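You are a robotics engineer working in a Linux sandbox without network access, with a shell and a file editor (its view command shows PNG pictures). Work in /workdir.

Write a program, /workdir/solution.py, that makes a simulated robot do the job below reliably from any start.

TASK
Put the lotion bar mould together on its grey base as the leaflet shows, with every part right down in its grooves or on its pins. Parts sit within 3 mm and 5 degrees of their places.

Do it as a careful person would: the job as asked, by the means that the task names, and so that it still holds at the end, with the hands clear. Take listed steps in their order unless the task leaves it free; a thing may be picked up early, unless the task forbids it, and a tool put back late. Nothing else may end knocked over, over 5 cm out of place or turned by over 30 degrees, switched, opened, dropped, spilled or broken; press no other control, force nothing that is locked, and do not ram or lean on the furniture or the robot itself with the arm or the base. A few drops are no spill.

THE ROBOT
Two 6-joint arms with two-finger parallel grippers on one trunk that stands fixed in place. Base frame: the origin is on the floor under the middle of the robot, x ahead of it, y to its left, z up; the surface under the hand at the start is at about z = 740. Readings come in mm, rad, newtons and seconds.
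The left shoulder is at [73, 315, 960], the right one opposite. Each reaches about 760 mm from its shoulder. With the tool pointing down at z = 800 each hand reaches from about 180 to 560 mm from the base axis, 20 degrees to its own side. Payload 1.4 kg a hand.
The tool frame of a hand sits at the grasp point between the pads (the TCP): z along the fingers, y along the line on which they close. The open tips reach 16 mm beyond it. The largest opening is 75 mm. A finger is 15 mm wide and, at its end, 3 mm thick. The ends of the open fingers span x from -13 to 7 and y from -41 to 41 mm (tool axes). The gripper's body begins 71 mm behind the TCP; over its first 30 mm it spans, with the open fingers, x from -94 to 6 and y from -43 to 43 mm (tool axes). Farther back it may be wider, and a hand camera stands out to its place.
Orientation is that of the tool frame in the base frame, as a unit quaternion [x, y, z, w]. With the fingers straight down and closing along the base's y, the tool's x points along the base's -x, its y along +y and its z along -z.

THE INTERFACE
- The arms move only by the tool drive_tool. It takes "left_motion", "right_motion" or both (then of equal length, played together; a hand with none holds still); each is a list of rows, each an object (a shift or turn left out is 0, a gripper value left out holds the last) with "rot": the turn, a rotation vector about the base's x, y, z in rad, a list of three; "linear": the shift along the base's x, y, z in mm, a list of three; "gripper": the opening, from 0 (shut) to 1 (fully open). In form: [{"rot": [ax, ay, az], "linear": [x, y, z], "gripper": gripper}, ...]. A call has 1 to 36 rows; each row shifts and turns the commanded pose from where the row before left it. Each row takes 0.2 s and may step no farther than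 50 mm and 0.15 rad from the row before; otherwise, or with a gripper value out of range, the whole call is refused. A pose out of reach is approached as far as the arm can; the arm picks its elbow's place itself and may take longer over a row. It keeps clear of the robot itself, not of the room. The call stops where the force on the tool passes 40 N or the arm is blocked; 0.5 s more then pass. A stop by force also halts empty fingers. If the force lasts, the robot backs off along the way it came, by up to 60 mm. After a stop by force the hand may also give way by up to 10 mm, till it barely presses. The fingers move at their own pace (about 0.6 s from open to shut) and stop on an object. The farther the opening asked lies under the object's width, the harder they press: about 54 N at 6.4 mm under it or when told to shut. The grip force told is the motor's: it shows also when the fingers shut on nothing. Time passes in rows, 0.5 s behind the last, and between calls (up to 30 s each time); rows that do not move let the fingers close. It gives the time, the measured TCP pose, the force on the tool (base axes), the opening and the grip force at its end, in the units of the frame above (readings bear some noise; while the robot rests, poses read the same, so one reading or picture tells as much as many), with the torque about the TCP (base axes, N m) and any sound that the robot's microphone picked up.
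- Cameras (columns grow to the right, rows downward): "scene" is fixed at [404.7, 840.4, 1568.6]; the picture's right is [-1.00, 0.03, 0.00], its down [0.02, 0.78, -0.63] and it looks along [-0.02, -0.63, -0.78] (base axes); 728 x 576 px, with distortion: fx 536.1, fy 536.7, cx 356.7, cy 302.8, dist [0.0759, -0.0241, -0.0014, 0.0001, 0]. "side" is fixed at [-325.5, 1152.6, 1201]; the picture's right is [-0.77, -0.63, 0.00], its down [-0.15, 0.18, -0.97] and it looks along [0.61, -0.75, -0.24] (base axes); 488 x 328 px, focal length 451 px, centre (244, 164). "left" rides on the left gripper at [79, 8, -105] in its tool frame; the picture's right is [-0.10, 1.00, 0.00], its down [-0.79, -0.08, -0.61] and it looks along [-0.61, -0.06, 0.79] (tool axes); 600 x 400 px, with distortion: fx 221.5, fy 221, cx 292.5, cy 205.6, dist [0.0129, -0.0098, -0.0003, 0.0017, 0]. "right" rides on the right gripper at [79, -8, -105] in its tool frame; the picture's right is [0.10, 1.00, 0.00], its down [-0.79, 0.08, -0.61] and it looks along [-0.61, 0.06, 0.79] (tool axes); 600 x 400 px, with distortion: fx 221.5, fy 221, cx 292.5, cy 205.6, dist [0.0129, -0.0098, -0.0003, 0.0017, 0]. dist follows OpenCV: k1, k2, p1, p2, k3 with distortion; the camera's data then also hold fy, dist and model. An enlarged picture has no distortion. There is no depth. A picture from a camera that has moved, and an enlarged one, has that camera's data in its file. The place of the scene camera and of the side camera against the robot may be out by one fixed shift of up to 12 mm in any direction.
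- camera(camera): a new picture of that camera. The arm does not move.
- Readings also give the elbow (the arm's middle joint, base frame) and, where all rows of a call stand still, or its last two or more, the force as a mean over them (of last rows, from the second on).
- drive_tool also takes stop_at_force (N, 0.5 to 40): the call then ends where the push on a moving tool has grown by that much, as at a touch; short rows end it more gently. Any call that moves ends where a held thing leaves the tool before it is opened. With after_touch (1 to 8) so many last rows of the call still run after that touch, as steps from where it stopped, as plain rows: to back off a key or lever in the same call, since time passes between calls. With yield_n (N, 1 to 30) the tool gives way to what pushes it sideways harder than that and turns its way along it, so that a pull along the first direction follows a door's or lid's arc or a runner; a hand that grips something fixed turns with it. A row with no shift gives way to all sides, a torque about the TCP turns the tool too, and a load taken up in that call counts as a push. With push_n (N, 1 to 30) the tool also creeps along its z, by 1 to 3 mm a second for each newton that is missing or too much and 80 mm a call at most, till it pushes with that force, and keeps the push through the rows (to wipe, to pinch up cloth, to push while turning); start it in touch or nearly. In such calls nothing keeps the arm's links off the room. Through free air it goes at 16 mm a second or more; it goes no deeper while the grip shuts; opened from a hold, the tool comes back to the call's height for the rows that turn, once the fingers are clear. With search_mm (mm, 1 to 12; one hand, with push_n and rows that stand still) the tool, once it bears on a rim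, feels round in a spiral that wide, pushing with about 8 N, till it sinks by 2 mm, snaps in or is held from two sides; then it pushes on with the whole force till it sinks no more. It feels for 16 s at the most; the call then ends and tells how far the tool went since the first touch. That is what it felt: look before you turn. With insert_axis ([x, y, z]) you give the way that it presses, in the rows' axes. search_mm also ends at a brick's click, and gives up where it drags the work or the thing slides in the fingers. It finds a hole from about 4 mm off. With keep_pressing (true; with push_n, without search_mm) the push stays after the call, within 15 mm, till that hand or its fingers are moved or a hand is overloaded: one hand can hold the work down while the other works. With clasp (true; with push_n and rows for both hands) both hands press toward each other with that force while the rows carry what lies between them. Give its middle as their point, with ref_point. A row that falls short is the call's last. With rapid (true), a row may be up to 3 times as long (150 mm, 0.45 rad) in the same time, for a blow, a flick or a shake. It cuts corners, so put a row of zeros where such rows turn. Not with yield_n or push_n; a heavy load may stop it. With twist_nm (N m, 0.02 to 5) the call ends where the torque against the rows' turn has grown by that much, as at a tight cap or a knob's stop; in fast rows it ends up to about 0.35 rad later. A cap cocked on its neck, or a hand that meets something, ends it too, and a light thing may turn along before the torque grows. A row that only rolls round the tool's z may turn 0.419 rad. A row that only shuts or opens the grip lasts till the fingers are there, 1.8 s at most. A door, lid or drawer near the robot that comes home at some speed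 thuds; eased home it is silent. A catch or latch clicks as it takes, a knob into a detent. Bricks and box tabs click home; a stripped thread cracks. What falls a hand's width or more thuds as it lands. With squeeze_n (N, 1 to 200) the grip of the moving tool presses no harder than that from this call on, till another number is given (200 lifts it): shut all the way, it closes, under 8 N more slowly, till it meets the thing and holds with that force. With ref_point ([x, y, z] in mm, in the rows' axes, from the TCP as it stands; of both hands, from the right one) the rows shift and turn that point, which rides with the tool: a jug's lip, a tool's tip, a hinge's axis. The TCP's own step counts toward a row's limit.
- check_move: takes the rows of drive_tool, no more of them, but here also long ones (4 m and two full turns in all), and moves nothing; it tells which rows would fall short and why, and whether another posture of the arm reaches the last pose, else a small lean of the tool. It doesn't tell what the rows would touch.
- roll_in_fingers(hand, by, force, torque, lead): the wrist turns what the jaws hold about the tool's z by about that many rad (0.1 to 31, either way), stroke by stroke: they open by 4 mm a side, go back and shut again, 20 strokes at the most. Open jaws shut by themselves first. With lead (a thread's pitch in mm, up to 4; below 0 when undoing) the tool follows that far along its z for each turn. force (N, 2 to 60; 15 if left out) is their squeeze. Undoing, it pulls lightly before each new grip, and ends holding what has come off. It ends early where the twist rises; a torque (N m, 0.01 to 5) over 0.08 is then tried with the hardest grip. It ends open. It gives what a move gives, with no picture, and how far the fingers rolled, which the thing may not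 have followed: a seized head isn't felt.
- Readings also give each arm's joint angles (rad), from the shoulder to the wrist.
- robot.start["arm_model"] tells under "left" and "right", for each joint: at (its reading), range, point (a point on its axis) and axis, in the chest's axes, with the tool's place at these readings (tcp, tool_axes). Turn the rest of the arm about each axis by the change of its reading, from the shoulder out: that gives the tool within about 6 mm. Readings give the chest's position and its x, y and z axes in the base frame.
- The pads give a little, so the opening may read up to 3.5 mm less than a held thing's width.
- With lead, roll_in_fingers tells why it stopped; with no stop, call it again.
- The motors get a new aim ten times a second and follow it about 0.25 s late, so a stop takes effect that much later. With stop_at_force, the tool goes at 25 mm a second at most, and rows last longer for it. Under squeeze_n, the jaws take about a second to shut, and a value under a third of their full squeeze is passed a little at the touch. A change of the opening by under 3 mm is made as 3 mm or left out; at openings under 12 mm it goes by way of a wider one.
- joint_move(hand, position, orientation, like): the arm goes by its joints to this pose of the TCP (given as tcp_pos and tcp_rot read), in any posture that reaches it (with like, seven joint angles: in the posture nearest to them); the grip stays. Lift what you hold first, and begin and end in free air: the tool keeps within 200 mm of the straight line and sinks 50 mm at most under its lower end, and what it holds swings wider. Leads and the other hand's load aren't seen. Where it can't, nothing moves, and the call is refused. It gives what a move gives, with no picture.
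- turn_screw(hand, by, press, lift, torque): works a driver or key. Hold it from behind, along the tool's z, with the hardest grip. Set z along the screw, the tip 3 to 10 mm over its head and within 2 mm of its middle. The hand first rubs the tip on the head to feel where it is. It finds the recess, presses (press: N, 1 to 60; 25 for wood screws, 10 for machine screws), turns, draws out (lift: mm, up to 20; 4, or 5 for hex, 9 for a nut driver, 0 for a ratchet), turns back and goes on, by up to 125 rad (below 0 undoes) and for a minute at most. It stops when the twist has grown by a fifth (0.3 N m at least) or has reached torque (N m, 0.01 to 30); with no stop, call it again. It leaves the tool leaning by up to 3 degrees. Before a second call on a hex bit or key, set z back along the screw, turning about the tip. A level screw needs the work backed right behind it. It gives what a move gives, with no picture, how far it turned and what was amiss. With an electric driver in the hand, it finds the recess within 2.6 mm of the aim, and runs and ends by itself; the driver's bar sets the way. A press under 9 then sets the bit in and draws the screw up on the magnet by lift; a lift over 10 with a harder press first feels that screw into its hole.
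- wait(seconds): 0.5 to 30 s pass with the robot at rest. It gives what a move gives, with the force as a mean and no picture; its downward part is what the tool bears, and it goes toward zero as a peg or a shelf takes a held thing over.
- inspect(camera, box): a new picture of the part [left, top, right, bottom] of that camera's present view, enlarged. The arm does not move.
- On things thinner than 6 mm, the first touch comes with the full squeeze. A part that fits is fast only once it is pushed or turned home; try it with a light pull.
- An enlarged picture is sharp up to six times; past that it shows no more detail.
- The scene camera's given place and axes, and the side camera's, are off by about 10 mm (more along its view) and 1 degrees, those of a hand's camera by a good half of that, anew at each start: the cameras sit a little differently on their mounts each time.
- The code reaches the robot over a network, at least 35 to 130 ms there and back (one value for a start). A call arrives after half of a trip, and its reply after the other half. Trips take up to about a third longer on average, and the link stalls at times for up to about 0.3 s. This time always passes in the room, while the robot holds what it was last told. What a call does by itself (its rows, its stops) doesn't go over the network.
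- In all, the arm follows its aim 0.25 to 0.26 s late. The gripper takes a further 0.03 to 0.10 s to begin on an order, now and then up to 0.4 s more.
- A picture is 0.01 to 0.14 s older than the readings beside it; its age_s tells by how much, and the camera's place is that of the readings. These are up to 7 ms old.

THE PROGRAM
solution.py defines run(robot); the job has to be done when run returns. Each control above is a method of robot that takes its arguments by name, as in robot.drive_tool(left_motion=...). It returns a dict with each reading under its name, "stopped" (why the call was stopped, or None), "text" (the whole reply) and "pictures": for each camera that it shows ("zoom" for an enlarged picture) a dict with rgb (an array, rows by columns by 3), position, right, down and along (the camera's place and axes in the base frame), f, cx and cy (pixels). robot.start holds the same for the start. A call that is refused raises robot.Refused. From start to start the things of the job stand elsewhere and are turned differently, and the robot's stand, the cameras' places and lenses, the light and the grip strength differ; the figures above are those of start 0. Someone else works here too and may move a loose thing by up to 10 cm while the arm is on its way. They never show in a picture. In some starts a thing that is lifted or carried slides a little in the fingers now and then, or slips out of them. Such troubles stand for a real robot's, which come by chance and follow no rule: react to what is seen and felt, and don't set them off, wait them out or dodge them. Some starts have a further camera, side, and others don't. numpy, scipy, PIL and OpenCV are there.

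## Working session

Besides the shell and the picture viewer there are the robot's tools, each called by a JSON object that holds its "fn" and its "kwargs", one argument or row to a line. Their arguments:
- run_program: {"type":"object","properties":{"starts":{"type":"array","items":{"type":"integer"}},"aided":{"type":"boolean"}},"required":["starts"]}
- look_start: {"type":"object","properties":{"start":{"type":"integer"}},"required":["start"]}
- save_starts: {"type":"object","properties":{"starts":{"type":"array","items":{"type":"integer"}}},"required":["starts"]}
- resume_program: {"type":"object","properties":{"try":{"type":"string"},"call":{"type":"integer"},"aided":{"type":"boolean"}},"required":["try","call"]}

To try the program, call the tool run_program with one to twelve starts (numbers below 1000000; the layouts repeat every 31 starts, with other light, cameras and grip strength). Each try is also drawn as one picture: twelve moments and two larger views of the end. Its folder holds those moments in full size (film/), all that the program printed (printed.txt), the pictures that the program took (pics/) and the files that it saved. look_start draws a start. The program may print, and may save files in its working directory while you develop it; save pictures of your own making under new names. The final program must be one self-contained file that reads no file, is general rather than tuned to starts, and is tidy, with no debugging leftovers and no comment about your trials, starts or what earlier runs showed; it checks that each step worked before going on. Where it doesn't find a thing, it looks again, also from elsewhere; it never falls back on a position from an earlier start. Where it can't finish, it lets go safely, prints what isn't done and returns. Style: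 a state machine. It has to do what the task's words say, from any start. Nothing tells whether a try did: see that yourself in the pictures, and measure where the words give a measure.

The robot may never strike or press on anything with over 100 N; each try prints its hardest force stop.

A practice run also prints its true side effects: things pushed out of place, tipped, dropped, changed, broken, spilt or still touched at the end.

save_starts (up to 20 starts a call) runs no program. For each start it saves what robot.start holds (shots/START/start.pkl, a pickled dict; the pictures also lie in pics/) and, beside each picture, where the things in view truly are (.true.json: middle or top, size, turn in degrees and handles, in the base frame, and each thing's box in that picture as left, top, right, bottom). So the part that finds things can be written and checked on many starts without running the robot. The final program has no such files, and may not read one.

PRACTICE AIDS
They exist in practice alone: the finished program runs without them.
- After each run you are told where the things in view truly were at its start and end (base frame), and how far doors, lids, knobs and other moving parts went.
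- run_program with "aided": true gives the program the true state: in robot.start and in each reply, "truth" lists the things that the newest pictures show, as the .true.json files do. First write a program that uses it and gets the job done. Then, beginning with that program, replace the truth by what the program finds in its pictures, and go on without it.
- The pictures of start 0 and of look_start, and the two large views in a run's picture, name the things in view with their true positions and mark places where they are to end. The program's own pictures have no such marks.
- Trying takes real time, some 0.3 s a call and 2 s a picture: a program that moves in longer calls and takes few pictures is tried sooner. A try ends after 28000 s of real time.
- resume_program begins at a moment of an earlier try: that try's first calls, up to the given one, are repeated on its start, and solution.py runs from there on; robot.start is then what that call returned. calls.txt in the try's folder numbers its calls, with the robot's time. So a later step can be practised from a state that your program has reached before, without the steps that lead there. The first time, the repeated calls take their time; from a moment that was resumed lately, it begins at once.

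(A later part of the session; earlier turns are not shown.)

View /workdir/pics/ends039.png

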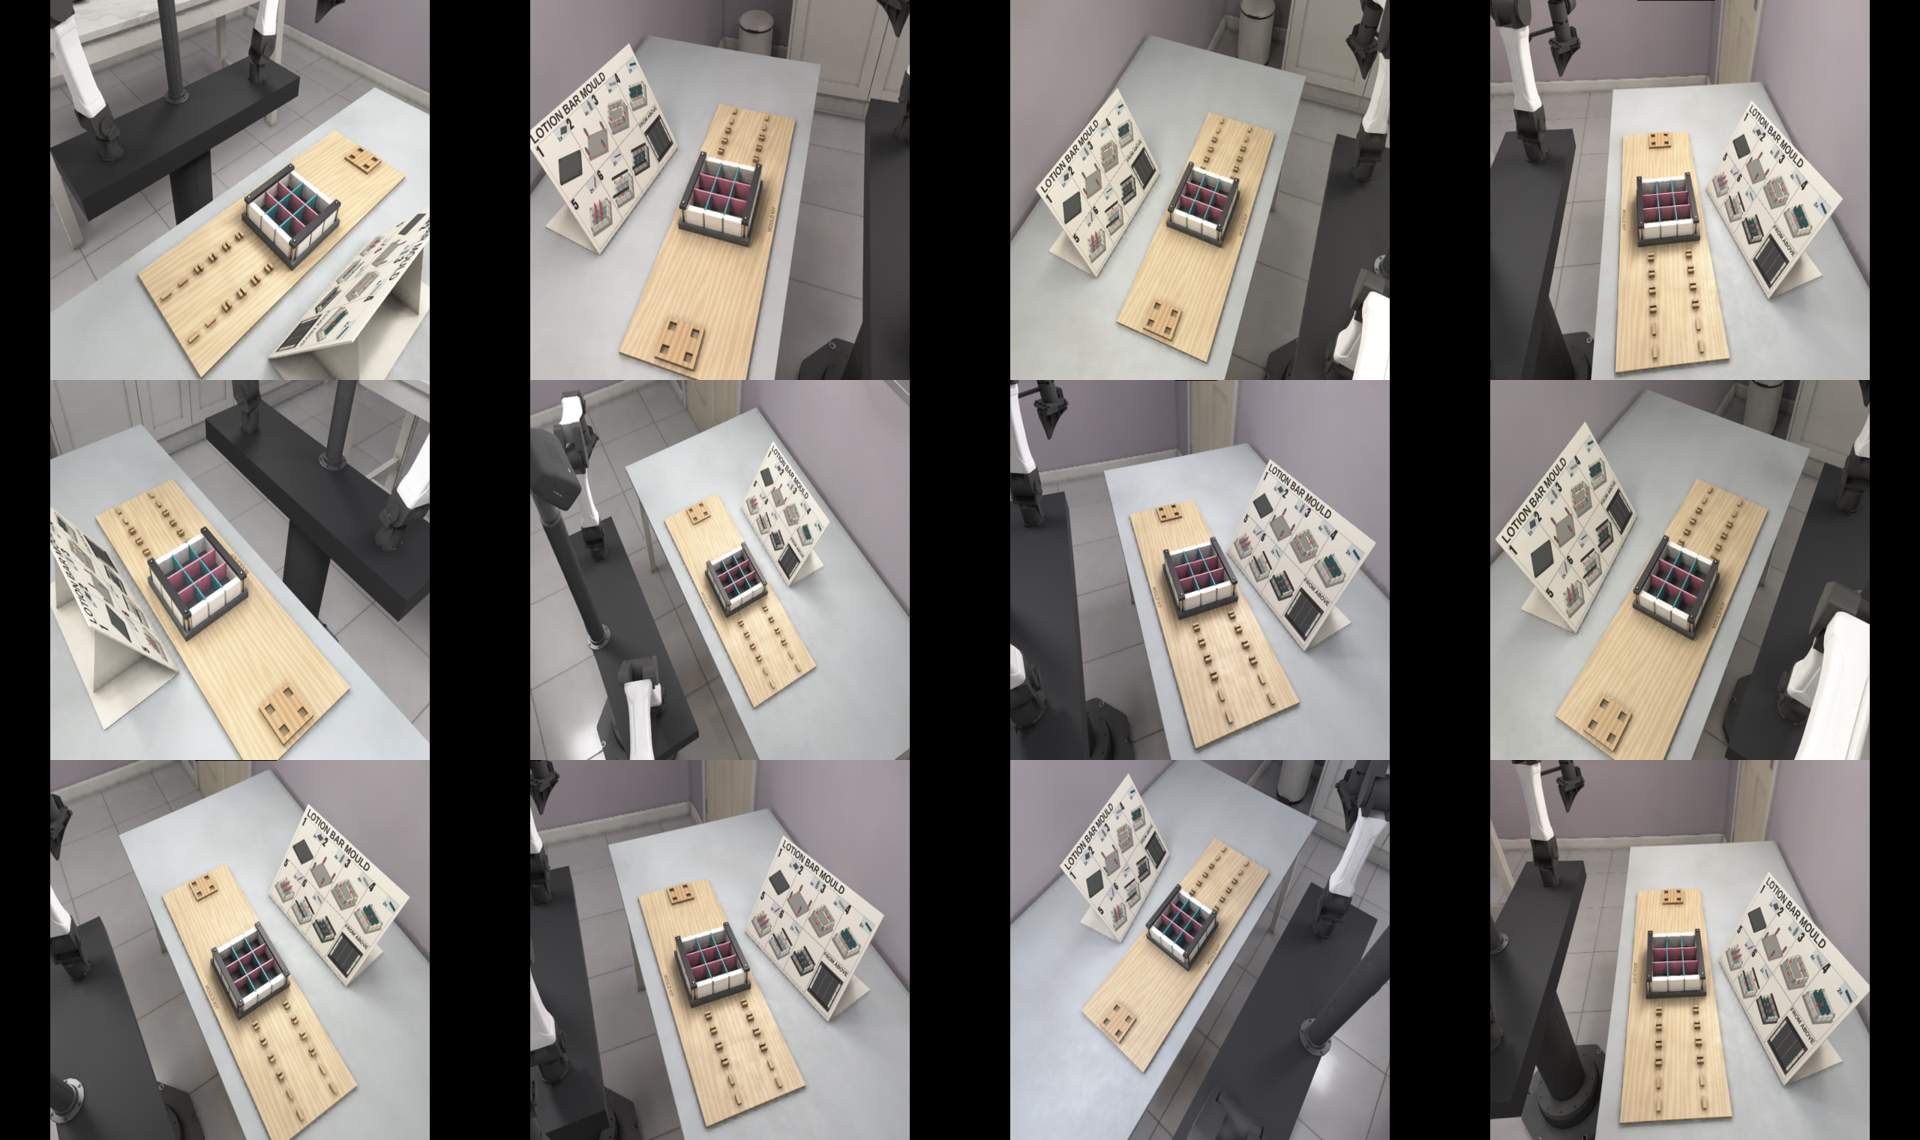

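{"fn": "run_program", "kwargs": {
  "starts": [2013,2014,2015,2016,2017,2018,2019,2020,2021,2022,2023,2024]
}}

```text
start 2013: the program ran to its end; ended at 718 s after 722 calls; force stops 0; side effects: none; picture: runs/040_start2013/film.png
truly, at the start (base frame, mm): corner post middle [474.0, 322.0, 782.0], turned -90.0 degrees; corner post middle [474.0, 274.0, 782.0], turned -90.0 degrees; corner post middle [530.0, 322.0, 782.0], turned -90.0 degrees; corner post middle [530.0, 274.0, 782.0], turned -90.0 degrees; mould wall middle [502.0, 224.0, 770.0], turned 0.0 degrees; mould wall middle [502.0, 175.0, 770.0], turned 0.0 degrees; mould wall middle [502.0, 126.0, 770.0], turned 0.0 degrees; mould wall middle [502.0, 77.0, 770.0], turned 0.0 degrees; teal divider middle [502.0, -217.0, 770.0], turned 0.0 degrees; teal divider middle [502.0, -313.0, 770.0], turned 0.0 degrees; pink divider middle [502.0, -265.0, 770.0], turned 0.0 degrees; pink divider middle [502.0, -361.0, 770.0], turned 0.0 degrees; lock bar middle [502.0, -411.0, 762.0], turned 0.0 degrees; lock bar middle [502.0, -461.0, 762.0], turned 0.0 degrees; mould base middle [502.0, -70.0, 759.0], turned -90.0 degrees; mould kit board middle [487.0, -70.0, 750.0], turned -90.0 degrees
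truly, at the end (base frame, mm): corner post middle [587.0, 16.0, 790.0], turned -91.0 degrees; corner post middle [584.0, -158.0, 790.0], turned -91.0 degrees; corner post middle [412.0, 19.0, 790.0], turned -91.0 degrees; corner post middle [410.0, -155.0, 790.0], turned 179.0 degrees; mould wall middle [411.0, -68.0, 790.0], turned -91.0 degrees; mould wall middle [499.0, 18.0, 790.0], turned -1.0 degrees; mould wall middle [585.0, -71.0, 790.0], turned -91.0 degrees; mould wall middle [497.0, -157.0, 790.0], turned -1.0 degrees; teal divider middle [525.0, -70.0, 790.0], turned 89.0 degrees; teal divider middle [471.0, -69.0, 790.0], turned 89.0 degrees; pink divider middle [499.0, -43.0, 790.0], turned -1.0 degrees; pink divider middle [497.0, -97.0, 790.0], turned -1.0 degrees; lock bar middle [585.0, -71.0, 816.0], turned 89.0 degrees; lock bar middle [411.0, -68.0, 816.0], turned 89.0 degrees
The mould is put together.

start 2014: the program ran to its end; ended at 724 s after 721 calls; force stops 0; side effects: none; picture: runs/040_start2014/film.png
truly, at the start (base frame, mm): corner post middle [474.0, 472.0, 782.0], turned -90.0 degrees; corner post middle [474.0, 424.0, 782.0], turned -90.0 degrees; corner post middle [530.0, 472.0, 782.0], turned -90.0 degrees; corner post middle [530.0, 424.0, 782.0], turned -90.0 degrees; mould wall middle [502.0, 374.0, 770.0], turned 0.0 degrees; mould wall middle [392.0, 484.0, 770.0], turned 114.0 degrees; mould wall middle [543.0, 266.0, 770.0], turned 174.0 degrees; mould wall middle [502.0, 227.0, 770.0], turned 0.0 degrees; teal divider middle [502.0, -67.0, 770.0], turned 0.0 degrees; teal divider middle [502.0, -163.0, 770.0], turned 0.0 degrees; pink divider middle [502.0, -115.0, 770.0],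 turned 0.0 degrees; pink divider middle [502.0, -211.0, 770.0], turned 0.0 degrees; lock bar middle [502.0, -261.0, 762.0], turned 0.0 degrees; lock bar middle [502.0, -311.0, 762.0], turned 0.0 degrees
truly, at the end (base frame, mm): corner post middle [419.0, -9.0, 790.0], turned -89.0 degrees; corner post middle [593.0, -5.0, 790.0], turned -89.0 degrees; corner post middle [590.0, 169.0, 790.0], turned -89.0 degrees; corner post middle [415.0, 166.0, 790.0], turned -89.0 degrees; mould wall middle [417.0, 78.0, 790.0], turned -89.0 degrees; mould wall middle [502.0, 167.0, 790.0], turned 1.0 degrees; mould wall middle [506.0, -7.0, 790.0], turned -179.0 degrees; mould wall middle [591.0, 82.0, 790.0], turned -89.0 degrees; teal divider middle [531.0, 81.0, 790.0], turned 91.0 degrees; teal divider middle [477.0, 79.0, 790.0], turned 91.0 degrees; pink divider middle [503.0, 107.0, 790.0], turned 1.0 degrees; pink divider middle [504.0, 53.0, 790.0], turned 2.0 degrees; lock bar middle [592.0, 82.0, 816.0], turned 91.0 degrees; lock bar middle [417.0, 78.0, 816.0], turned 91.0 degrees
The mould is put together.

start 2015: the program ran to its end; ended at 705 s after 715 calls; force stops 0; side effects: none; picture: runs/040_start2015/film.png
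truly, at the start (base frame, mm): corner post middle [424.0, 472.0, 782.0], turned -90.0 degrees; corner post middle [424.0, 424.0, 782.0], turned -90.0 degrees; corner post middle [480.0, 472.0, 782.0], turned -90.0 degrees; corner post middle [480.0, 424.0, 782.0], turned -90.0 degrees; mould wall middle [452.0, 374.0, 770.0], turned 0.0 degrees; mould wall middle [535.0, 544.0, 767.0], turned -88.0 degrees; mould wall middle [452.0, 276.0, 770.0], turned 0.0 degrees; mould wall middle [499.0, 229.0, 770.0], turned -2.0 degrees; teal divider middle [452.0, -67.0, 770.0], turned 0.0 degrees; teal divider middle [452.0, -163.0, 770.0], turned 0.0 degrees; pink divider middle [452.0, -115.0, 770.0], turned 0.0 degrees; pink divider middle [452.0, -211.0, 770.0], turned 0.0 degrees; lock bar middle [452.0, -261.0, 762.0], turned 0.0 degrees; lock bar middle [452.0, -311.0, 762.0], turned 0.0 degrees; mould base middle [452.0, 80.0, 759.0], turned -90.0 degrees; mould kit board middle [437.0, 80.0, 750.0], turned -90.0 degrees
truly, at the end (base frame, mm): corner post middle [357.0, 165.0, 790.0], turned -89.0 degrees; corner post middle [534.0, -7.0, 790.0], turned -89.0 degrees; corner post middle [531.0, 168.0, 790.0], turned -89.0 degrees; corner post middle [360.0, -9.0, 790.0], turned -89.0 degrees; mould wall middle [358.0, 78.0, 790.0], turned -89.0 degrees; mould wall middle [447.0, -8.0, 790.0], turned -179.0 degrees; mould wall middle [533.0, 81.0, 790.0], turned -89.0 degrees; mould wall middle [444.0, 167.0, 790.0], turned 1.0 degrees; teal divider middle [473.0, 80.0, 790.0], turned 91.0 degrees; teal divider middle [419.0, 79.0, 790.0], turned 91.0 degrees; pink divider middle [445.0, 107.0, 790.0], turned 1.0 degrees; pink divider middle [446.0, 52.0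, 790.0], turned 1.0 degrees; lock bar middle [533.0, 81.0, 816.0], turned 91.0 degrees; lock bar middle [358.0, 78.0, 816.0], turned 91.0 degrees
The mould is put together.

start 2016: the program ran to its end; ended at 693 s after 755 calls; force stops 0; side effects: none; picture: runs/040_start2016/film.png
truly, at the start (base frame, mm): corner post middle [474.0, 372.0, 782.0], turned -90.0 degrees; corner post middle [474.0, 324.0, 782.0], turned -90.0 degrees; corner post middle [530.0, 372.0, 782.0], turned -90.0 degrees; corner post middle [530.0, 324.0, 782.0], turned -90.0 degrees; mould wall middle [502.0, 274.0, 770.0], turned 0.0 degrees; mould wall middle [502.0, 225.0, 770.0], turned 0.0 degrees; mould wall middle [502.0, 176.0, 770.0], turned 0.0 degrees; mould wall middle [502.0, 127.0, 770.0], turned 0.0 degrees; teal divider middle [502.0, -167.0, 770.0], turned 0.0 degrees; teal divider middle [502.0, -263.0, 770.0], turned 0.0 degrees; pink divider middle [502.0, -215.0, 770.0], turned 0.0 degrees; pink divider middle [502.0, -311.0, 770.0], turned 0.0 degrees; lock bar middle [502.0, -361.0, 762.0], turned 0.0 degrees; lock bar middle [502.0, -411.0, 762.0], turned 0.0 degrees
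truly, at the end (base frame, mm): corner post middle [412.0, -106.0, 790.0], turned 180.0 degrees; corner post middle [587.0, -106.0, 790.0], turned -90.0 degrees; corner post middle [413.0, 69.0, 790.0], turned -90.0 degrees; corner post middle [587.0, 68.0, 790.0], turned -91.0 degrees; mould wall middle [412.0, -18.0, 790.0], turned -90.0 degrees; mould wall middle [500.0, 69.0, 790.0], turned 0.0 degrees; mould wall middle [500.0, -106.0, 790.0], turned 0.0 degrees; mould wall middle [587.0, -20.0, 790.0], turned -90.0 degrees; teal divider middle [526.0, -19.0, 790.0], turned 90.0 degrees; teal divider middle [472.0, -19.0, 790.0], turned 90.0 degrees; pink divider middle [500.0, 8.0, 790.0], turned 0.0 degrees; pink divider middle [499.0, -46.0, 790.0], turned 0.0 degrees; lock bar middle [587.0, -19.0, 816.0], turned 90.0 degrees; lock bar middle [413.0, -19.0, 816.0], turned 90.0 degrees
The mould is put together.

start 2017: the program ran to its end; ended at 838 s after 778 calls; force stops 0; side effects: none; picture: runs/040_start2017/film.png
truly, at the start (base frame, mm): corner post middle [524.0, 372.0, 782.0], turned -90.0 degrees; corner post middle [524.0, 324.0, 782.0], turned -90.0 degrees; corner post middle [580.0, 372.0, 782.0], turned -90.0 degrees; corner post middle [580.0, 324.0, 782.0], turned -90.0 degrees; mould wall middle [552.0, 274.0, 770.0], turned 0.0 degrees; mould wall middle [533.0, 458.0, 761.0], turned -174.0 degrees; mould wall middle [552.0, 176.0, 770.0], turned 0.0 degrees; mould wall middle [532.0, 131.0, 770.0], turned -11.0 degrees; teal divider middle [552.0, -167.0, 770.0], turned 0.0 degrees; teal divider middle [552.0, -263.0, 770.0], turned 0.0 degrees; pink divider middle [552.0, -215.0, 770.0], turned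 0.0 degrees; pink divider middle [552.0, -311.0, 770.0], turned 0.0 degrees; lock bar middle [552.0, -361.0, 762.0], turned 0.0 degrees; lock bar middle [552.0, -411.0, 762.0], turned 0.0 degrees
truly, at the end (base frame, mm): corner post middle [639.0, 67.0, 790.0], turned -90.0 degrees; corner post middle [638.0, -107.0, 790.0], turned -90.0 degrees; corner post middle [465.0, 68.0, 790.0], turned -90.0 degrees; corner post middle [464.0, -106.0, 790.0], turned 180.0 degrees; mould wall middle [464.0, -19.0, 790.0], turned -90.0 degrees; mould wall middle [639.0, -20.0, 790.0], turned 90.0 degrees; mould wall middle [551.0, -107.0, 790.0], turned 0.0 degrees; mould wall middle [552.0, 68.0, 790.0], turned 0.0 degrees; teal divider middle [524.0, -20.0, 790.0], turned 89.0 degrees; teal divider middle [578.0, -20.0, 790.0], turned 89.0 degrees; pink divider middle [551.0, -47.0, 790.0], turned 0.0 degrees; pink divider middle [552.0, 7.0, 790.0], turned 0.0 degrees; lock bar middle [639.0, -19.0, 816.0], turned 90.0 degrees; lock bar middle [464.0, -19.0, 816.0], turned 90.0 degrees
The mould is put together.

start 2018: the program ran to its end; ended at 837 s after 823 calls; force stops 0; side effects: none; picture: runs/040_start2018/film.png
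truly, at the start (base frame, mm): corner post middle [524.0, 472.0, 782.0], turned -90.0 degrees; corner post middle [524.0, 424.0, 782.0], turned -90.0 degrees; corner post middle [580.0, 472.0, 782.0], turned -90.0 degrees; corner post middle [580.0, 424.0, 782.0], turned -90.0 degrees; mould wall middle [552.0, 374.0, 770.0], turned 0.0 degrees; mould wall middle [487.0, 571.0, 761.0], turned 144.0 degrees; mould wall middle [552.0, 276.0, 770.0], turned 0.0 degrees; mould wall middle [491.0, 213.0, 770.0], turned 177.0 degrees; teal divider middle [552.0, -67.0, 770.0], turned 0.0 degrees; teal divider middle [552.0, -163.0, 770.0], turned 0.0 degrees; pink divider middle [552.0, -115.0, 770.0], turned 0.0 degrees; pink divider middle [552.0, -211.0, 770.0], turned 0.0 degrees; lock bar middle [552.0, -261.0, 762.0], turned 0.0 degrees; lock bar middle [552.0, -311.0, 762.0], turned 0.0 degrees; mould kit board middle [537.0, 80.0, 750.0], turned -90.0 degrees; mould base middle [552.0, 80.0, 759.0], turned -90.0 degrees
truly, at the end (base frame, mm): corner post middle [467.0, -8.0, 790.0], turned -89.0 degrees; corner post middle [641.0, -4.0, 790.0], turned -89.0 degrees; corner post middle [637.0, 170.0, 790.0], turned -89.0 degrees; corner post middle [463.0, 166.0, 790.0], turned -88.0 degrees; mould wall middle [465.0, 79.0, 790.0], turned -89.0 degrees; mould wall middle [554.0, -6.0, 790.0], turned -179.0 degrees; mould wall middle [551.0, 168.0, 790.0], turned 1.0 degrees; mould wall middle [639.0, 83.0, 790.0], turned 91.0 degrees; teal divider middle [580.0, 82.0, 790.0], turned 91.0 degrees; teal divider middle [526.0, 81.0, 790.0], turned 91.0 degrees; pink divider middle [552.0, 108.0, 790.0], turned 1.0 degrees; pink divider middle [553.0, 54.0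, 790.0], turned 1.0 degrees; lock bar middle [639.0, 83.0, 816.0], turned 91.0 degrees; lock bar middle [465.0, 79.0, 816.0], turned 91.0 degrees
The mould is put together.

start 2019: the program ran to its end; ended at 647 s after 687 calls; force stops 0; side effects: none; picture: runs/040_start2019/film.png
truly, at the start (base frame, mm): corner post middle [474.0, 472.0, 782.0], turned -90.0 degrees; corner post middle [474.0, 424.0, 782.0], turned -90.0 degrees; corner post middle [530.0, 472.0, 782.0], turned -90.0 degrees; corner post middle [530.0, 424.0, 782.0], turned -90.0 degrees; mould wall middle [502.0, 374.0, 770.0], turned 0.0 degrees; mould wall middle [502.0, 325.0, 770.0], turned 0.0 degrees; mould wall middle [502.0, 276.0, 770.0], turned 0.0 degrees; mould wall middle [502.0, 227.0, 770.0], turned 0.0 degrees; teal divider middle [502.0, -67.0, 770.0], turned 0.0 degrees; teal divider middle [502.0, -163.0, 770.0], turned 0.0 degrees; pink divider middle [502.0, -115.0, 770.0], turned 0.0 degrees; pink divider middle [502.0, -211.0, 770.0], turned 0.0 degrees; lock bar middle [502.0, -261.0, 762.0], turned 0.0 degrees; lock bar middle [502.0, -311.0, 762.0], turned 0.0 degrees
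truly, at the end (base frame, mm): corner post middle [409.0, -9.0, 790.0], turned -89.0 degrees; corner post middle [584.0, -6.0, 790.0], turned -89.0 degrees; corner post middle [580.0, 169.0, 790.0], turned -89.0 degrees; corner post middle [405.0, 165.0, 790.0], turned -89.0 degrees; mould wall middle [497.0, -8.0, 790.0], turned 1.0 degrees; mould wall middle [407.0, 78.0, 790.0], turned -89.0 degrees; mould wall middle [492.0, 167.0, 790.0], turned 1.0 degrees; mould wall middle [582.0, 81.0, 790.0], turned -89.0 degrees; teal divider middle [522.0, 80.0, 790.0], turned 91.0 degrees; teal divider middle [468.0, 79.0, 790.0], turned 91.0 degrees; pink divider middle [494.0, 107.0, 790.0], turned 1.0 degrees; pink divider middle [495.0, 53.0, 790.0], turned 1.0 degrees; lock bar middle [582.0, 82.0, 816.0], turned 91.0 degrees; lock bar middle [407.0, 77.0, 816.0], turned 91.0 degrees
The mould is put together.

start 2020: the program ran to its end; ended at 1017 s after 942 calls; force stops 0; side effects: none; picture: runs/040_start2020/film.png
truly, at the start (base frame, mm): corner post middle [524.0, 322.0, 782.0], turned -90.0 degrees; corner post middle [524.0, 274.0, 782.0], turned -90.0 degrees; corner post middle [580.0, 322.0, 782.0], turned -90.0 degrees; corner post middle [580.0, 274.0, 782.0], turned -90.0 degrees; mould wall middle [552.0, 224.0, 770.0], turned 0.0 degrees; mould wall middle [604.0, 180.0, 770.0], turned 172.0 degrees; mould wall middle [552.0, 126.0, 770.0], turned 0.0 degrees; mould wall middle [437.0, 77.0, 770.0], turned -178.0 degrees; teal divider middle [552.0, -217.0, 770.0], turned 0.0 degrees; teal divider middle [552.0, -313.0, 770.0], turned 0.0 degrees; pink divider middle [552.0, -265.0, 770.0], turned 0.0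 degrees; pink divider middle [552.0, -361.0, 770.0], turned 0.0 degrees; lock bar middle [552.0, -411.0, 762.0], turned 0.0 degrees; lock bar middle [552.0, -461.0, 762.0], turned 0.0 degrees
truly, at the end (base frame, mm): corner post middle [641.0, 17.0, 790.0], turned -91.0 degrees; corner post middle [639.0, -158.0, 790.0], turned -91.0 degrees; corner post middle [466.0, 19.0, 790.0], turned -90.0 degrees; corner post middle [464.0, -155.0, 790.0], turned 179.0 degrees; mould wall middle [553.0, 18.0, 790.0], turned -1.0 degrees; mould wall middle [465.0, -69.0, 790.0], turned 89.0 degrees; mould wall middle [551.0, -157.0, 790.0], turned -1.0 degrees; mould wall middle [640.0, -71.0, 790.0], turned -91.0 degrees; teal divider middle [525.0, -70.0, 790.0], turned 89.0 degrees; teal divider middle [579.0, -70.0, 790.0], turned 89.0 degrees; pink divider middle [552.0, -43.0, 790.0], turned -1.0 degrees; pink divider middle [552.0, -97.0, 790.0], turned 0.0 degrees; lock bar middle [639.0, -71.0, 816.0], turned 89.0 degrees; lock bar middle [465.0, -68.0, 816.0], turned 90.0 degrees
Trouble in state fit: the post does not find its socket
The mould is put together.

start 2021: the program ran to its end; ended at 708 s after 678 calls; force stops 0; side effects: none; picture: runs/040_start2021/film.png
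truly, at the start (base frame, mm): corner post middle [474.0, 422.0, 782.0], turned -90.0 degrees; corner post middle [474.0, 374.0, 782.0], turned -90.0 degrees; corner post middle [530.0, 422.0, 782.0], turned -90.0 degrees; corner post middle [530.0, 374.0, 782.0], turned -90.0 degrees; mould wall middle [502.0, 324.0, 770.0], turned 0.0 degrees; mould wall middle [540.0, 523.0, 761.0], turned 174.0 degrees; mould wall middle [502.0, 226.0, 770.0], turned 0.0 degrees; mould wall middle [534.0, 172.0, 770.0], turned 167.0 degrees; teal divider middle [502.0, -117.0, 770.0], turned 0.0 degrees; teal divider middle [502.0, -213.0, 770.0], turned 0.0 degrees; pink divider middle [502.0, -165.0, 770.0], turned 0.0 degrees; pink divider middle [502.0, -261.0, 770.0], turned 0.0 degrees; lock bar middle [502.0, -311.0, 762.0], turned 0.0 degrees; lock bar middle [502.0, -361.0, 762.0], turned 0.0 degrees
truly, at the end (base frame, mm): corner post middle [589.0, 117.0, 790.0], turned -90.0 degrees; corner post middle [589.0, -58.0, 790.0], turned -90.0 degrees; corner post middle [415.0, 116.0, 790.0], turned -90.0 degrees; corner post middle [415.0, -58.0, 790.0], turned -90.0 degrees; mould wall middle [501.0, 116.0, 790.0], turned 0.0 degrees; mould wall middle [415.0, 29.0, 790.0], turned 90.0 degrees; mould wall middle [502.0, -58.0, 790.0], turned 0.0 degrees; mould wall middle [589.0, 29.0, 790.0], turned 90.0 degrees; teal divider middle [529.0, 29.0, 790.0], turned 90.0 degrees; teal divider middle [475.0, 29.0, 790.0], turned 90.0 degrees; pink divider middle [502.0, 56.0, 790.0], turned 0.0 degrees; pink divider middle [502.0, 2.0, 790.0], turned 0.0 degrees; lock bar middle [589.0, 29.0, 816.0], turned 90.0 degrees; lock bar middle [414.0, 29.0, 816.0], turned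 90.0 degrees
The mould is put together.

start 2022: the program ran to its end; ended at 701 s after 683 calls; force stops 0; side effects: none; picture: runs/040_start2022/film.png
truly, at the start (base frame, mm): corner post middle [424.0, 522.0, 782.0], turned -90.0 degrees; corner post middle [424.0, 474.0, 782.0], turned -90.0 degrees; corner post middle [480.0, 522.0, 782.0], turned -90.0 degrees; corner post middle [480.0, 474.0, 782.0], turned -90.0 degrees; mould wall middle [452.0, 424.0, 770.0], turned 0.0 degrees; mould wall middle [452.0, 375.0, 770.0], turned 0.0 degrees; mould wall middle [452.0, 326.0, 770.0], turned 0.0 degrees; mould wall middle [452.0, 277.0, 770.0], turned 0.0 degrees; teal divider middle [452.0, -17.0, 770.0], turned 0.0 degrees; teal divider middle [452.0, -113.0, 770.0], turned 0.0 degrees; pink divider middle [452.0, -65.0, 770.0], turned 0.0 degrees; pink divider middle [452.0, -161.0, 770.0], turned 0.0 degrees; lock bar middle [452.0, -211.0, 762.0], turned 0.0 degrees; lock bar middle [452.0, -261.0, 762.0], turned 0.0 degrees
truly, at the end (base frame, mm): corner post middle [356.0, 215.0, 790.0], turned -89.0 degrees; corner post middle [534.0, 44.0, 790.0], turned -89.0 degrees; corner post middle [531.0, 219.0, 790.0], turned -89.0 degrees; corner post middle [360.0, 41.0, 790.0], turned -89.0 degrees; mould wall middle [447.0, 43.0, 790.0], turned 1.0 degrees; mould wall middle [358.0, 128.0, 790.0], turned -89.0 degrees; mould wall middle [443.0, 217.0, 790.0], turned 1.0 degrees; mould wall middle [532.0, 132.0, 790.0], turned -89.0 degrees; teal divider middle [472.0, 130.0, 790.0], turned -89.0 degrees; teal divider middle [418.0, 129.0, 790.0], turned 91.0 degrees; pink divider middle [444.0, 157.0, 790.0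], turned 1.0 degrees; pink divider middle [446.0, 103.0, 790.0], turned 1.0 degrees; lock bar middle [533.0, 132.0, 816.0], turned 91.0 degrees; lock bar middle [358.0, 128.0, 816.0], turned 91.0 degrees
The mould is put together.

start 2023: the program ran to its end; ended at 787 s after 796 calls; force stops 0; side effects: none; picture: runs/040_start2023/film.png
truly, at the start (base frame, mm): corner post middle [524.0, 372.0, 782.0], turned -90.0 degrees; corner post middle [524.0, 324.0, 782.0], turned -90.0 degrees; corner post middle [580.0, 372.0, 782.0], turned -90.0 degrees; corner post middle [580.0, 324.0, 782.0], turned -90.0 degrees; mould wall middle [552.0, 274.0, 770.0], turned 0.0 degrees; mould wall middle [676.0, 382.0, 770.0], turned 35.0 degrees; mould wall middle [552.0, 176.0, 770.0], turned 0.0 degrees; mould wall middle [552.0, 127.0, 770.0], turned 0.0 degrees; teal divider middle [552.0, -167.0, 770.0], turned 0.0 degrees; teal divider middle [552.0, -263.0, 770.0], turned 0.0 degrees; pink divider middle [552.0, -215.0, 770.0], turned 0.0 degrees; pink divider middle [552.0, -311.0, 770.0], turned 0.0 degrees; lock bar middle [552.0, -361.0, 762.0], turned 0.0 degrees; lock bar middle [552.0, -411.0, 762.0], turned 0.0 degrees
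truly, at the end (base frame, mm): corner post middle [465.0, -107.0, 790.0], turned 180.0 degrees; corner post middle [639.0, -107.0, 790.0], turned -90.0 degrees; corner post middle [465.0, 68.0, 790.0], turned -90.0 degrees; corner post middle [639.0, 67.0, 790.0], turned -90.0 degrees; mould wall middle [552.0, 68.0, 790.0], turned 0.0 degrees; mould wall middle [464.0, -19.0, 790.0], turned -90.0 degrees; mould wall middle [551.0, -107.0, 790.0], turned 0.0 degrees; mould wall middle [639.0, -19.0, 790.0], turned -90.0 degrees; teal divider middle [578.0, -19.0, 790.0], turned 90.0 degrees; teal divider middle [524.0, -19.0, 790.0], turned 90.0 degrees; pink divider middle [551.0, -46.0, 790.0], turned 0.0 degrees; pink divider middle [551.0, 8.0, 790.0], turned 0.0 degrees; lock bar middle [639.0, -20.0, 816.0], turned 90.0 degrees; lock bar middle [464.0, -19.0, 816.0], turned 90.0 degrees
The mould is put together.

start 2024: the program ran to its end; ended at 706 s after 752 calls; force stops 0; side effects: none; picture: runs/040_start2024/film.png
truly, at the start (base frame, mm): corner post middle [524.0, 372.0, 782.0], turned -90.0 degrees; corner post middle [524.0, 324.0, 782.0], turned -90.0 degrees; corner post middle [580.0, 372.0, 782.0], turned -90.0 degrees; corner post middle [580.0, 324.0, 782.0], turned -90.0 degrees; mould wall middle [552.0, 274.0, 770.0], turned 0.0 degrees; mould wall middle [540.0, 478.0, 761.0], turned 2.0 degrees; mould wall middle [552.0, 176.0, 770.0], turned 0.0 degrees; mould wall middle [552.0, 127.0, 770.0], turned 0.0 degrees; teal divider middle [552.0, -167.0, 770.0], turned 0.0 degrees; teal divider middle [552.0, -263.0, 770.0], turned 0.0 degrees; pink divider middle [552.0, -215.0, 770.0], turned 0.0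 degrees; pink divider middle [552.0, -311.0, 770.0], turned 0.0 degrees; lock bar middle [552.0, -361.0, 762.0], turned 0.0 degrees; lock bar middle [552.0, -411.0, 762.0], turned 0.0 degrees
truly, at the end (base frame, mm): corner post middle [640.0, 67.0, 790.0], turned -90.0 degrees; corner post middle [639.0, -107.0, 790.0], turned -90.0 degrees; corner post middle [466.0, 68.0, 790.0], turned -90.0 degrees; corner post middle [465.0, -107.0, 790.0], turned 180.0 degrees; mould wall middle [552.0, 68.0, 790.0], turned 0.0 degrees; mould wall middle [466.0, -20.0, 790.0], turned -90.0 degrees; mould wall middle [552.0, -107.0, 790.0], turned 0.0 degrees; mould wall middle [640.0, -20.0, 790.0], turned -90.0 degrees; teal divider middle [525.0, -20.0, 790.0], turned 90.0 degrees; teal divider middle [579.0, -20.0, 790.0], turned 90.0 degrees; pink divider middle [552.0, -47.0, 790.0], turned 0.0 degrees; pink divider middle [552.0, 7.0, 790.0], turned 0.0 degrees; lock bar middle [640.0, -20.0, 816.0], turned 90.0 degrees; lock bar middle [465.0, -19.0, 816.0], turned 90.0 degrees
The mould is put together.
```

{"fn": "run_program", "kwargs": {
  "starts": [2025,2026,2027,2028,2029,2030,2031]
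}}

```text
start 2025: the program ran to its end; ended at 651 s after 695 calls; force stops 0; side effects: none; picture: runs/041_start2025/film.png
truly, at the start (base frame, mm): corner post middle [474.0, 422.0, 782.0], turned -90.0 degrees; corner post middle [474.0, 374.0, 782.0], turned -90.0 degrees; corner post middle [530.0, 422.0, 782.0], turned -90.0 degrees; corner post middle [530.0, 374.0, 782.0], turned -90.0 degrees; mould wall middle [502.0, 324.0, 770.0], turned 0.0 degrees; mould wall middle [502.0, 275.0, 770.0], turned 0.0 degrees; mould wall middle [502.0, 226.0, 770.0], turned 0.0 degrees; mould wall middle [502.0, 177.0, 770.0], turned 0.0 degrees; teal divider middle [502.0, -117.0, 770.0], turned 0.0 degrees; teal divider middle [502.0, -213.0, 770.0], turned 0.0 degrees; pink divider middle [502.0, -165.0, 770.0], turned 0.0 degrees; pink divider middle [502.0, -261.0, 770.0], turned 0.0 degrees; lock bar middle [502.0, -311.0, 762.0], turned 0.0 degrees; lock bar middle [502.0, -361.0, 762.0], turned 0.0 degrees
truly, at the end (base frame, mm): corner post middle [586.0, 115.0, 790.0], turned -90.0 degrees; corner post middle [586.0, -60.0, 790.0], turned -90.0 degrees; corner post middle [411.0, 115.0, 790.0], turned -90.0 degrees; corner post middle [411.0, -59.0, 790.0], turned -90.0 degrees; mould wall middle [411.0, 28.0, 790.0], turned -90.0 degrees; mould wall middle [498.0, 115.0, 790.0], turned 0.0 degrees; mould wall middle [499.0, -59.0, 790.0], turned 0.0 degrees; mould wall middle [586.0, 27.0, 790.0], turned -90.0 degrees; teal divider middle [525.0, 28.0, 790.0], turned 90.0 degrees; teal divider middle [471.0, 28.0, 790.0], turned 90.0 degrees; pink divider middle [498.0, 55.0, 790.0], turned 0.0 degrees; pink divider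 middle [499.0, 1.0, 790.0], turned 0.0 degrees; lock bar middle [586.0, 28.0, 816.0], turned 90.0 degrees; lock bar middle [411.0, 28.0, 816.0], turned 90.0 degrees
The mould is put together.

start 2026: the program ran to its end; ended at 676 s after 710 calls; force stops 0; side effects: none; picture: runs/041_start2026/film.png
truly, at the start (base frame, mm): corner post middle [474.0, 422.0, 782.0], turned -90.0 degrees; corner post middle [474.0, 374.0, 782.0], turned -90.0 degrees; corner post middle [530.0, 422.0, 782.0], turned -90.0 degrees; corner post middle [530.0, 374.0, 782.0], turned -90.0 degrees; mould wall middle [502.0, 324.0, 770.0], turned 0.0 degrees; mould wall middle [502.0, 275.0, 770.0], turned 0.0 degrees; mould wall middle [502.0, 226.0, 770.0], turned 0.0 degrees; mould wall middle [502.0, 177.0, 770.0], turned 0.0 degrees; teal divider middle [502.0, -117.0, 770.0], turned 0.0 degrees; teal divider middle [502.0, -213.0, 770.0], turned 0.0 degrees; pink divider middle [502.0, -165.0, 770.0], turned 0.0 degrees; pink divider middle [502.0, -261.0, 770.0], turned 0.0 degrees; lock bar middle [502.0, -311.0, 762.0], turned 0.0 degrees; lock bar middle [502.0, -361.0, 762.0], turned 0.0 degrees
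truly, at the end (base frame, mm): corner post middle [413.0, -57.0, 790.0], turned -90.0 degrees; corner post middle [587.0, -58.0, 790.0], turned -90.0 degrees; corner post middle [588.0, 117.0, 790.0], turned -90.0 degrees; corner post middle [413.0, 117.0, 790.0], turned -90.0 degrees; mould wall middle [413.0, 30.0, 790.0], turned -90.0 degrees; mould wall middle [500.0, 117.0, 790.0], turned 0.0 degrees; mould wall middle [500.0, -57.0, 790.0], turned 0.0 degrees; mould wall middle [588.0, 30.0, 790.0], turned -90.0 degrees; teal divider middle [527.0, 29.0, 790.0], turned 90.0 degrees; teal divider middle [473.0, 29.0, 790.0], turned 90.0 degrees; pink divider middle [500.0, 56.0, 790.0], turned 0.0 degrees; pink divider middle [500.0, 2.0, 790.0], turned 0.0 degrees; lock bar middle [587.0, 30.0, 816.0], turned 90.0 degrees; lock bar middle [413.0, 30.0, 816.0], turned 90.0 degrees
The mould is put together.

start 2027: the program ran to its end; ended at 712 s after 714 calls; force stops 0; side effects: none; picture: runs/041_start2027/film.png
truly, at the start (base frame, mm): corner post middle [424.0, 522.0, 782.0], turned -90.0 degrees; corner post middle [424.0, 474.0, 782.0], turned -90.0 degrees; corner post middle [480.0, 522.0, 782.0], turned -90.0 degrees; corner post middle [480.0, 474.0, 782.0], turned -90.0 degrees; mould wall middle [452.0, 424.0, 770.0], turned 0.0 degrees; mould wall middle [397.0, 608.0, 761.0], turned 17.0 degrees; mould wall middle [452.0, 326.0, 770.0], turned 0.0 degrees; mould wall middle [483.0, 273.0, 770.0], turned 12.0 degrees; teal divider middle [452.0, -17.0, 770.0], turned 0.0 degrees; teal divider middle [452.0, -113.0, 770.0], turned 0.0 degrees; pink divider middle [452.0, -65.0, 770.0], turned 0.0 degrees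; pink divider middle [452.0, -161.0, 770.0], turned 0.0 degrees; lock bar middle [452.0, -211.0, 762.0], turned 0.0 degrees; lock bar middle [452.0, -261.0, 762.0], turned 0.0 degrees
truly, at the end (base frame, mm): corner post middle [362.0, 41.0, 790.0], turned -89.0 degrees; corner post middle [536.0, 44.0, 790.0], turned -89.0 degrees; corner post middle [533.0, 218.0, 790.0], turned -89.0 degrees; corner post middle [359.0, 215.0, 790.0], turned -89.0 degrees; mould wall middle [449.0, 43.0, 790.0], turned 1.0 degrees; mould wall middle [360.0, 128.0, 790.0], turned -89.0 degrees; mould wall middle [446.0, 217.0, 790.0], turned 1.0 degrees; mould wall middle [534.0, 132.0, 790.0], turned -89.0 degrees; teal divider middle [475.0, 130.0, 790.0], turned -89.0 degrees; teal divider middle [421.0, 129.0, 790.0], turned 91.0 degrees; pink divider middle [447.0, 157.0, 790.0], turned 1.0 degrees; pink divider middle [448.0, 103.0, 790.0], turned 1.0 degrees; lock bar middle [535.0, 131.0, 816.0], turned 91.0 degrees; lock bar middle [360.0, 128.0, 816.0], turned 91.0 degrees
The mould is put together.

start 2028: the program ran to its end; ended at 797 s after 832 calls; force stops 0; side effects: none; picture: runs/041_start2028/film.png
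truly, at the start (base frame, mm): corner post middle [474.0, 222.0, 782.0], turned -90.0 degrees; corner post middle [474.0, 174.0, 782.0], turned -90.0 degrees; corner post middle [530.0, 222.0, 782.0], turned -90.0 degrees; corner post middle [530.0, 174.0, 782.0], turned -90.0 degrees; mould wall middle [502.0, 124.0, 770.0], turned 0.0 degrees; mould wall middle [406.0, 51.0, 770.0], turned 11.0 degrees; mould wall middle [585.0, -45.0, 770.0], turned -179.0 degrees; mould wall middle [404.0, -16.0, 770.0], turned -3.0 degrees; teal divider middle [502.0, -317.0, 770.0], turned 0.0 degrees; teal divider middle [502.0, -413.0, 770.0], turned 0.0 degrees; pink divider middle [502.0, -365.0, 770.0], turned 0.0 degrees; pink divider middle [502.0, -461.0, 770.0], turned 0.0 degrees; lock bar middle [502.0, -511.0, 762.0], turned 0.0 degrees; lock bar middle [502.0, -561.0, 762.0], turned 0.0 degrees; mould base middle [502.0, -170.0, 759.0], turned -90.0 degrees; mould kit board middle [487.0, -170.0, 750.0], turned -90.0 degrees
truly, at the end (base frame, mm): corner post middle [412.0, -256.0, 790.0], turned -92.0 degrees; corner post middle [591.0, -87.0, 790.0], turned -92.0 degrees; corner post middle [586.0, -261.0, 790.0], turned -92.0 degrees; corner post middle [417.0, -82.0, 790.0], turned -92.0 degrees; mould wall middle [589.0, -174.0, 790.0], turned 89.0 degrees; mould wall middle [414.0, -169.0, 790.0], turned 88.0 degrees; mould wall middle [499.0, -259.0, 790.0], turned 178.0 degrees; mould wall middle [504.0, -85.0, 790.0], turned -2.0 degrees; teal divider middle [528.0, -173.0, 790.0], turned 89.0 degrees; teal divider middle [474.0, -171.0, 790.0], turned 89.0 degrees; pink divider middle [502.0, -145.0, 790.0], turned -2.0 degrees; pink divider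 middle [500.0, -199.0, 790.0], turned -2.0 degrees; lock bar middle [588.0, -174.0, 816.0], turned 89.0 degrees; lock bar middle [414.0, -169.0, 816.0], turned 88.0 degrees
The mould is put together.

start 2029: the program ran to its end; ended at 846 s after 772 calls; force stops 0; side effects: none; picture: runs/041_start2029/film.png
truly, at the start (base frame, mm): corner post middle [424.0, 522.0, 782.0], turned -90.0 degrees; corner post middle [424.0, 474.0, 782.0], turned -90.0 degrees; corner post middle [480.0, 522.0, 782.0], turned -90.0 degrees; corner post middle [480.0, 474.0, 782.0], turned -90.0 degrees; mould wall middle [452.0, 424.0, 770.0], turned 0.0 degrees; mould wall middle [559.0, 522.0, 770.0], turned -117.0 degrees; mould wall middle [452.0, 326.0, 770.0], turned 0.0 degrees; mould wall middle [452.0, 277.0, 770.0], turned 0.0 degrees; teal divider middle [452.0, -17.0, 770.0], turned 0.0 degrees; teal divider middle [452.0, -113.0, 770.0], turned 0.0 degrees; pink divider middle [452.0, -65.0, 770.0], turned 0.0 degrees; pink divider middle [452.0, -161.0, 770.0], turned 0.0 degrees; lock bar middle [452.0, -211.0, 762.0], turned 0.0 degrees; lock bar middle [452.0, -261.0, 762.0], turned 0.0 degrees
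truly, at the end (base frame, mm): corner post middle [361.0, 40.0, 790.0], turned -89.0 degrees; corner post middle [536.0, 43.0, 790.0], turned -89.0 degrees; corner post middle [533.0, 218.0, 790.0], turned -89.0 degrees; corner post middle [358.0, 215.0, 790.0], turned -89.0 degrees; mould wall middle [360.0, 127.0, 790.0], turned -89.0 degrees; mould wall middle [449.0, 41.0, 790.0], turned -179.0 degrees; mould wall middle [446.0, 216.0, 790.0], turned 1.0 degrees; mould wall middle [535.0, 131.0, 790.0], turned -89.0 degrees; teal divider middle [474.0, 129.0, 790.0], turned -89.0 degrees; teal divider middle [420.0, 128.0, 790.0], turned 91.0 degrees; pink divider middle [446.0, 156.0, 790.0], turned 1.0 degrees; pink divider middle [448.0, 102.0, 790.0], turned 1.0 degrees; lock bar middle [535.0, 131.0, 816.0], turned 91.0 degrees; lock bar middle [360.0, 127.0, 816.0], turned 91.0 degrees
Trouble in state fit: the move was stopped: stopped in row 5 (left hand): the held thing left the tool; the commanded pose is now the measured one
Trouble in state fit: the move was stopped: stopped in row 5 (left hand): the held thing left the tool; the commanded pose is now the measured one
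The mould is put together.

start 2030: the program ran to its end; ended at 705 s after 740 calls; force stops 0; side effects: none; picture: runs/041_start2030/film.png
truly, at the start (base frame, mm): corner post middle [424.0, 522.0, 782.0], turned -90.0 degrees; corner post middle [424.0, 474.0, 782.0], turned -90.0 degrees; corner post middle [480.0, 522.0, 782.0], turned -90.0 degrees; corner post middle [480.0, 474.0, 782.0], turned -90.0 degrees; mould wall middle [452.0, 424.0, 770.0], turned 0.0 degrees; mould wall middle [452.0, 375.0, 770.0], turned 0.0 degrees; mould wall middle [452.0, 326.0, 770.0], turned 0.0 degrees; mould wall middle [452.0, 277.0, 770.0], turned 0.0 degrees; teal divider middle [452.0, -17.0, 770.0], turned 0.0 degrees; teal divider middle [452.0, -113.0, 770.0], turned 0.0 degrees; pink divider middle [452.0, -65.0, 770.0], turned 0.0 degrees; pink divider middle [452.0, -161.0, 770.0], turned 0.0 degrees; lock bar middle [452.0, -211.0, 762.0], turned 0.0 degrees; lock bar middle [452.0, -261.0, 762.0], turned 0.0 degrees
truly, at the end (base frame, mm): corner post middle [359.0, 215.0, 790.0], turned -90.0 degrees; corner post middle [534.0, 42.0, 790.0], turned -90.0 degrees; corner post middle [533.0, 216.0, 790.0], turned -90.0 degrees; corner post middle [360.0, 41.0, 790.0], turned -90.0 degrees; mould wall middle [447.0, 41.0, 790.0], turned 0.0 degrees; mould wall middle [359.0, 128.0, 790.0], turned -90.0 degrees; mould wall middle [446.0, 216.0, 790.0], turned 0.0 degrees; mould wall middle [534.0, 129.0, 790.0], turned -90.0 degrees; teal divider middle [474.0, 128.0, 790.0], turned -90.0 degrees; teal divider middle [420.0, 128.0, 790.0], turned 90.0 degrees; pink divider middle [446.0, 155.0, 790.0], turned 1.0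 degrees; pink divider middle [447.0, 101.0, 790.0], turned 0.0 degrees; lock bar middle [533.0, 129.0, 816.0], turned 90.0 degrees; lock bar middle [359.0, 128.0, 816.0], turned 90.0 degrees
The mould is put together.

start 2031: the program ran to its end; ended at 704 s after 719 calls; force stops 0; side effects: none; picture: runs/041_start2031/film.png
truly, at the start (base frame, mm): corner post middle [474.0, 422.0, 782.0], turned -90.0 degrees; corner post middle [474.0, 374.0, 782.0], turned -90.0 degrees; corner post middle [530.0, 422.0, 782.0], turned -90.0 degrees; corner post middle [530.0, 374.0, 782.0], turned -90.0 degrees; mould wall middle [502.0, 324.0, 770.0], turned 0.0 degrees; mould wall middle [502.0, 275.0, 770.0], turned 0.0 degrees; mould wall middle [502.0, 226.0, 770.0], turned 0.0 degrees; mould wall middle [502.0, 177.0, 770.0], turned 0.0 degrees; teal divider middle [502.0, -117.0, 770.0], turned 0.0 degrees; teal divider middle [502.0, -213.0, 770.0], turned 0.0 degrees; pink divider middle [502.0, -165.0, 770.0], turned 0.0 degrees; pink divider middle [502.0, -261.0, 770.0], turned 0.0 degrees; lock bar middle [502.0, -311.0, 762.0], turned 0.0 degrees; lock bar middle [502.0, -361.0, 762.0], turned 0.0 degrees; mould kit board middle [487.0, 30.0, 750.0], turned -90.0 degrees; mould base middle [502.0, 30.0, 759.0], turned -90.0 degrees
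truly, at the end (base frame, mm): corner post middle [589.0, 116.0, 790.0], turned -90.0 degrees; corner post middle [590.0, -58.0, 790.0], turned -90.0 degrees; corner post middle [415.0, 116.0, 790.0], turned -90.0 degrees; corner post middle [415.0, -58.0, 790.0], turned -90.0 degrees; mould wall middle [415.0, 29.0, 790.0], turned -90.0 degrees; mould wall middle [503.0, 116.0, 790.0], turned 0.0 degrees; mould wall middle [502.0, -59.0, 790.0], turned 0.0 degrees; mould wall middle [590.0, 29.0, 790.0], turned -90.0 degrees; teal divider middle [529.0, 29.0, 790.0], turned 90.0 degrees; teal divider middle [475.0, 29.0, 790.0], turned 90.0 degrees; pink divider middle [502.0, 56.0, 790.0], turned 0.0 degrees; pink divider middle [502.0, 1.0, 790.0], turned 0.0 degrees; lock bar middle [589.0, 29.0, 816.0], turned 90.0 degrees; lock bar middle [416.0, 29.0, 816.0], turned 90.0 degrees
The mould is put together.
```

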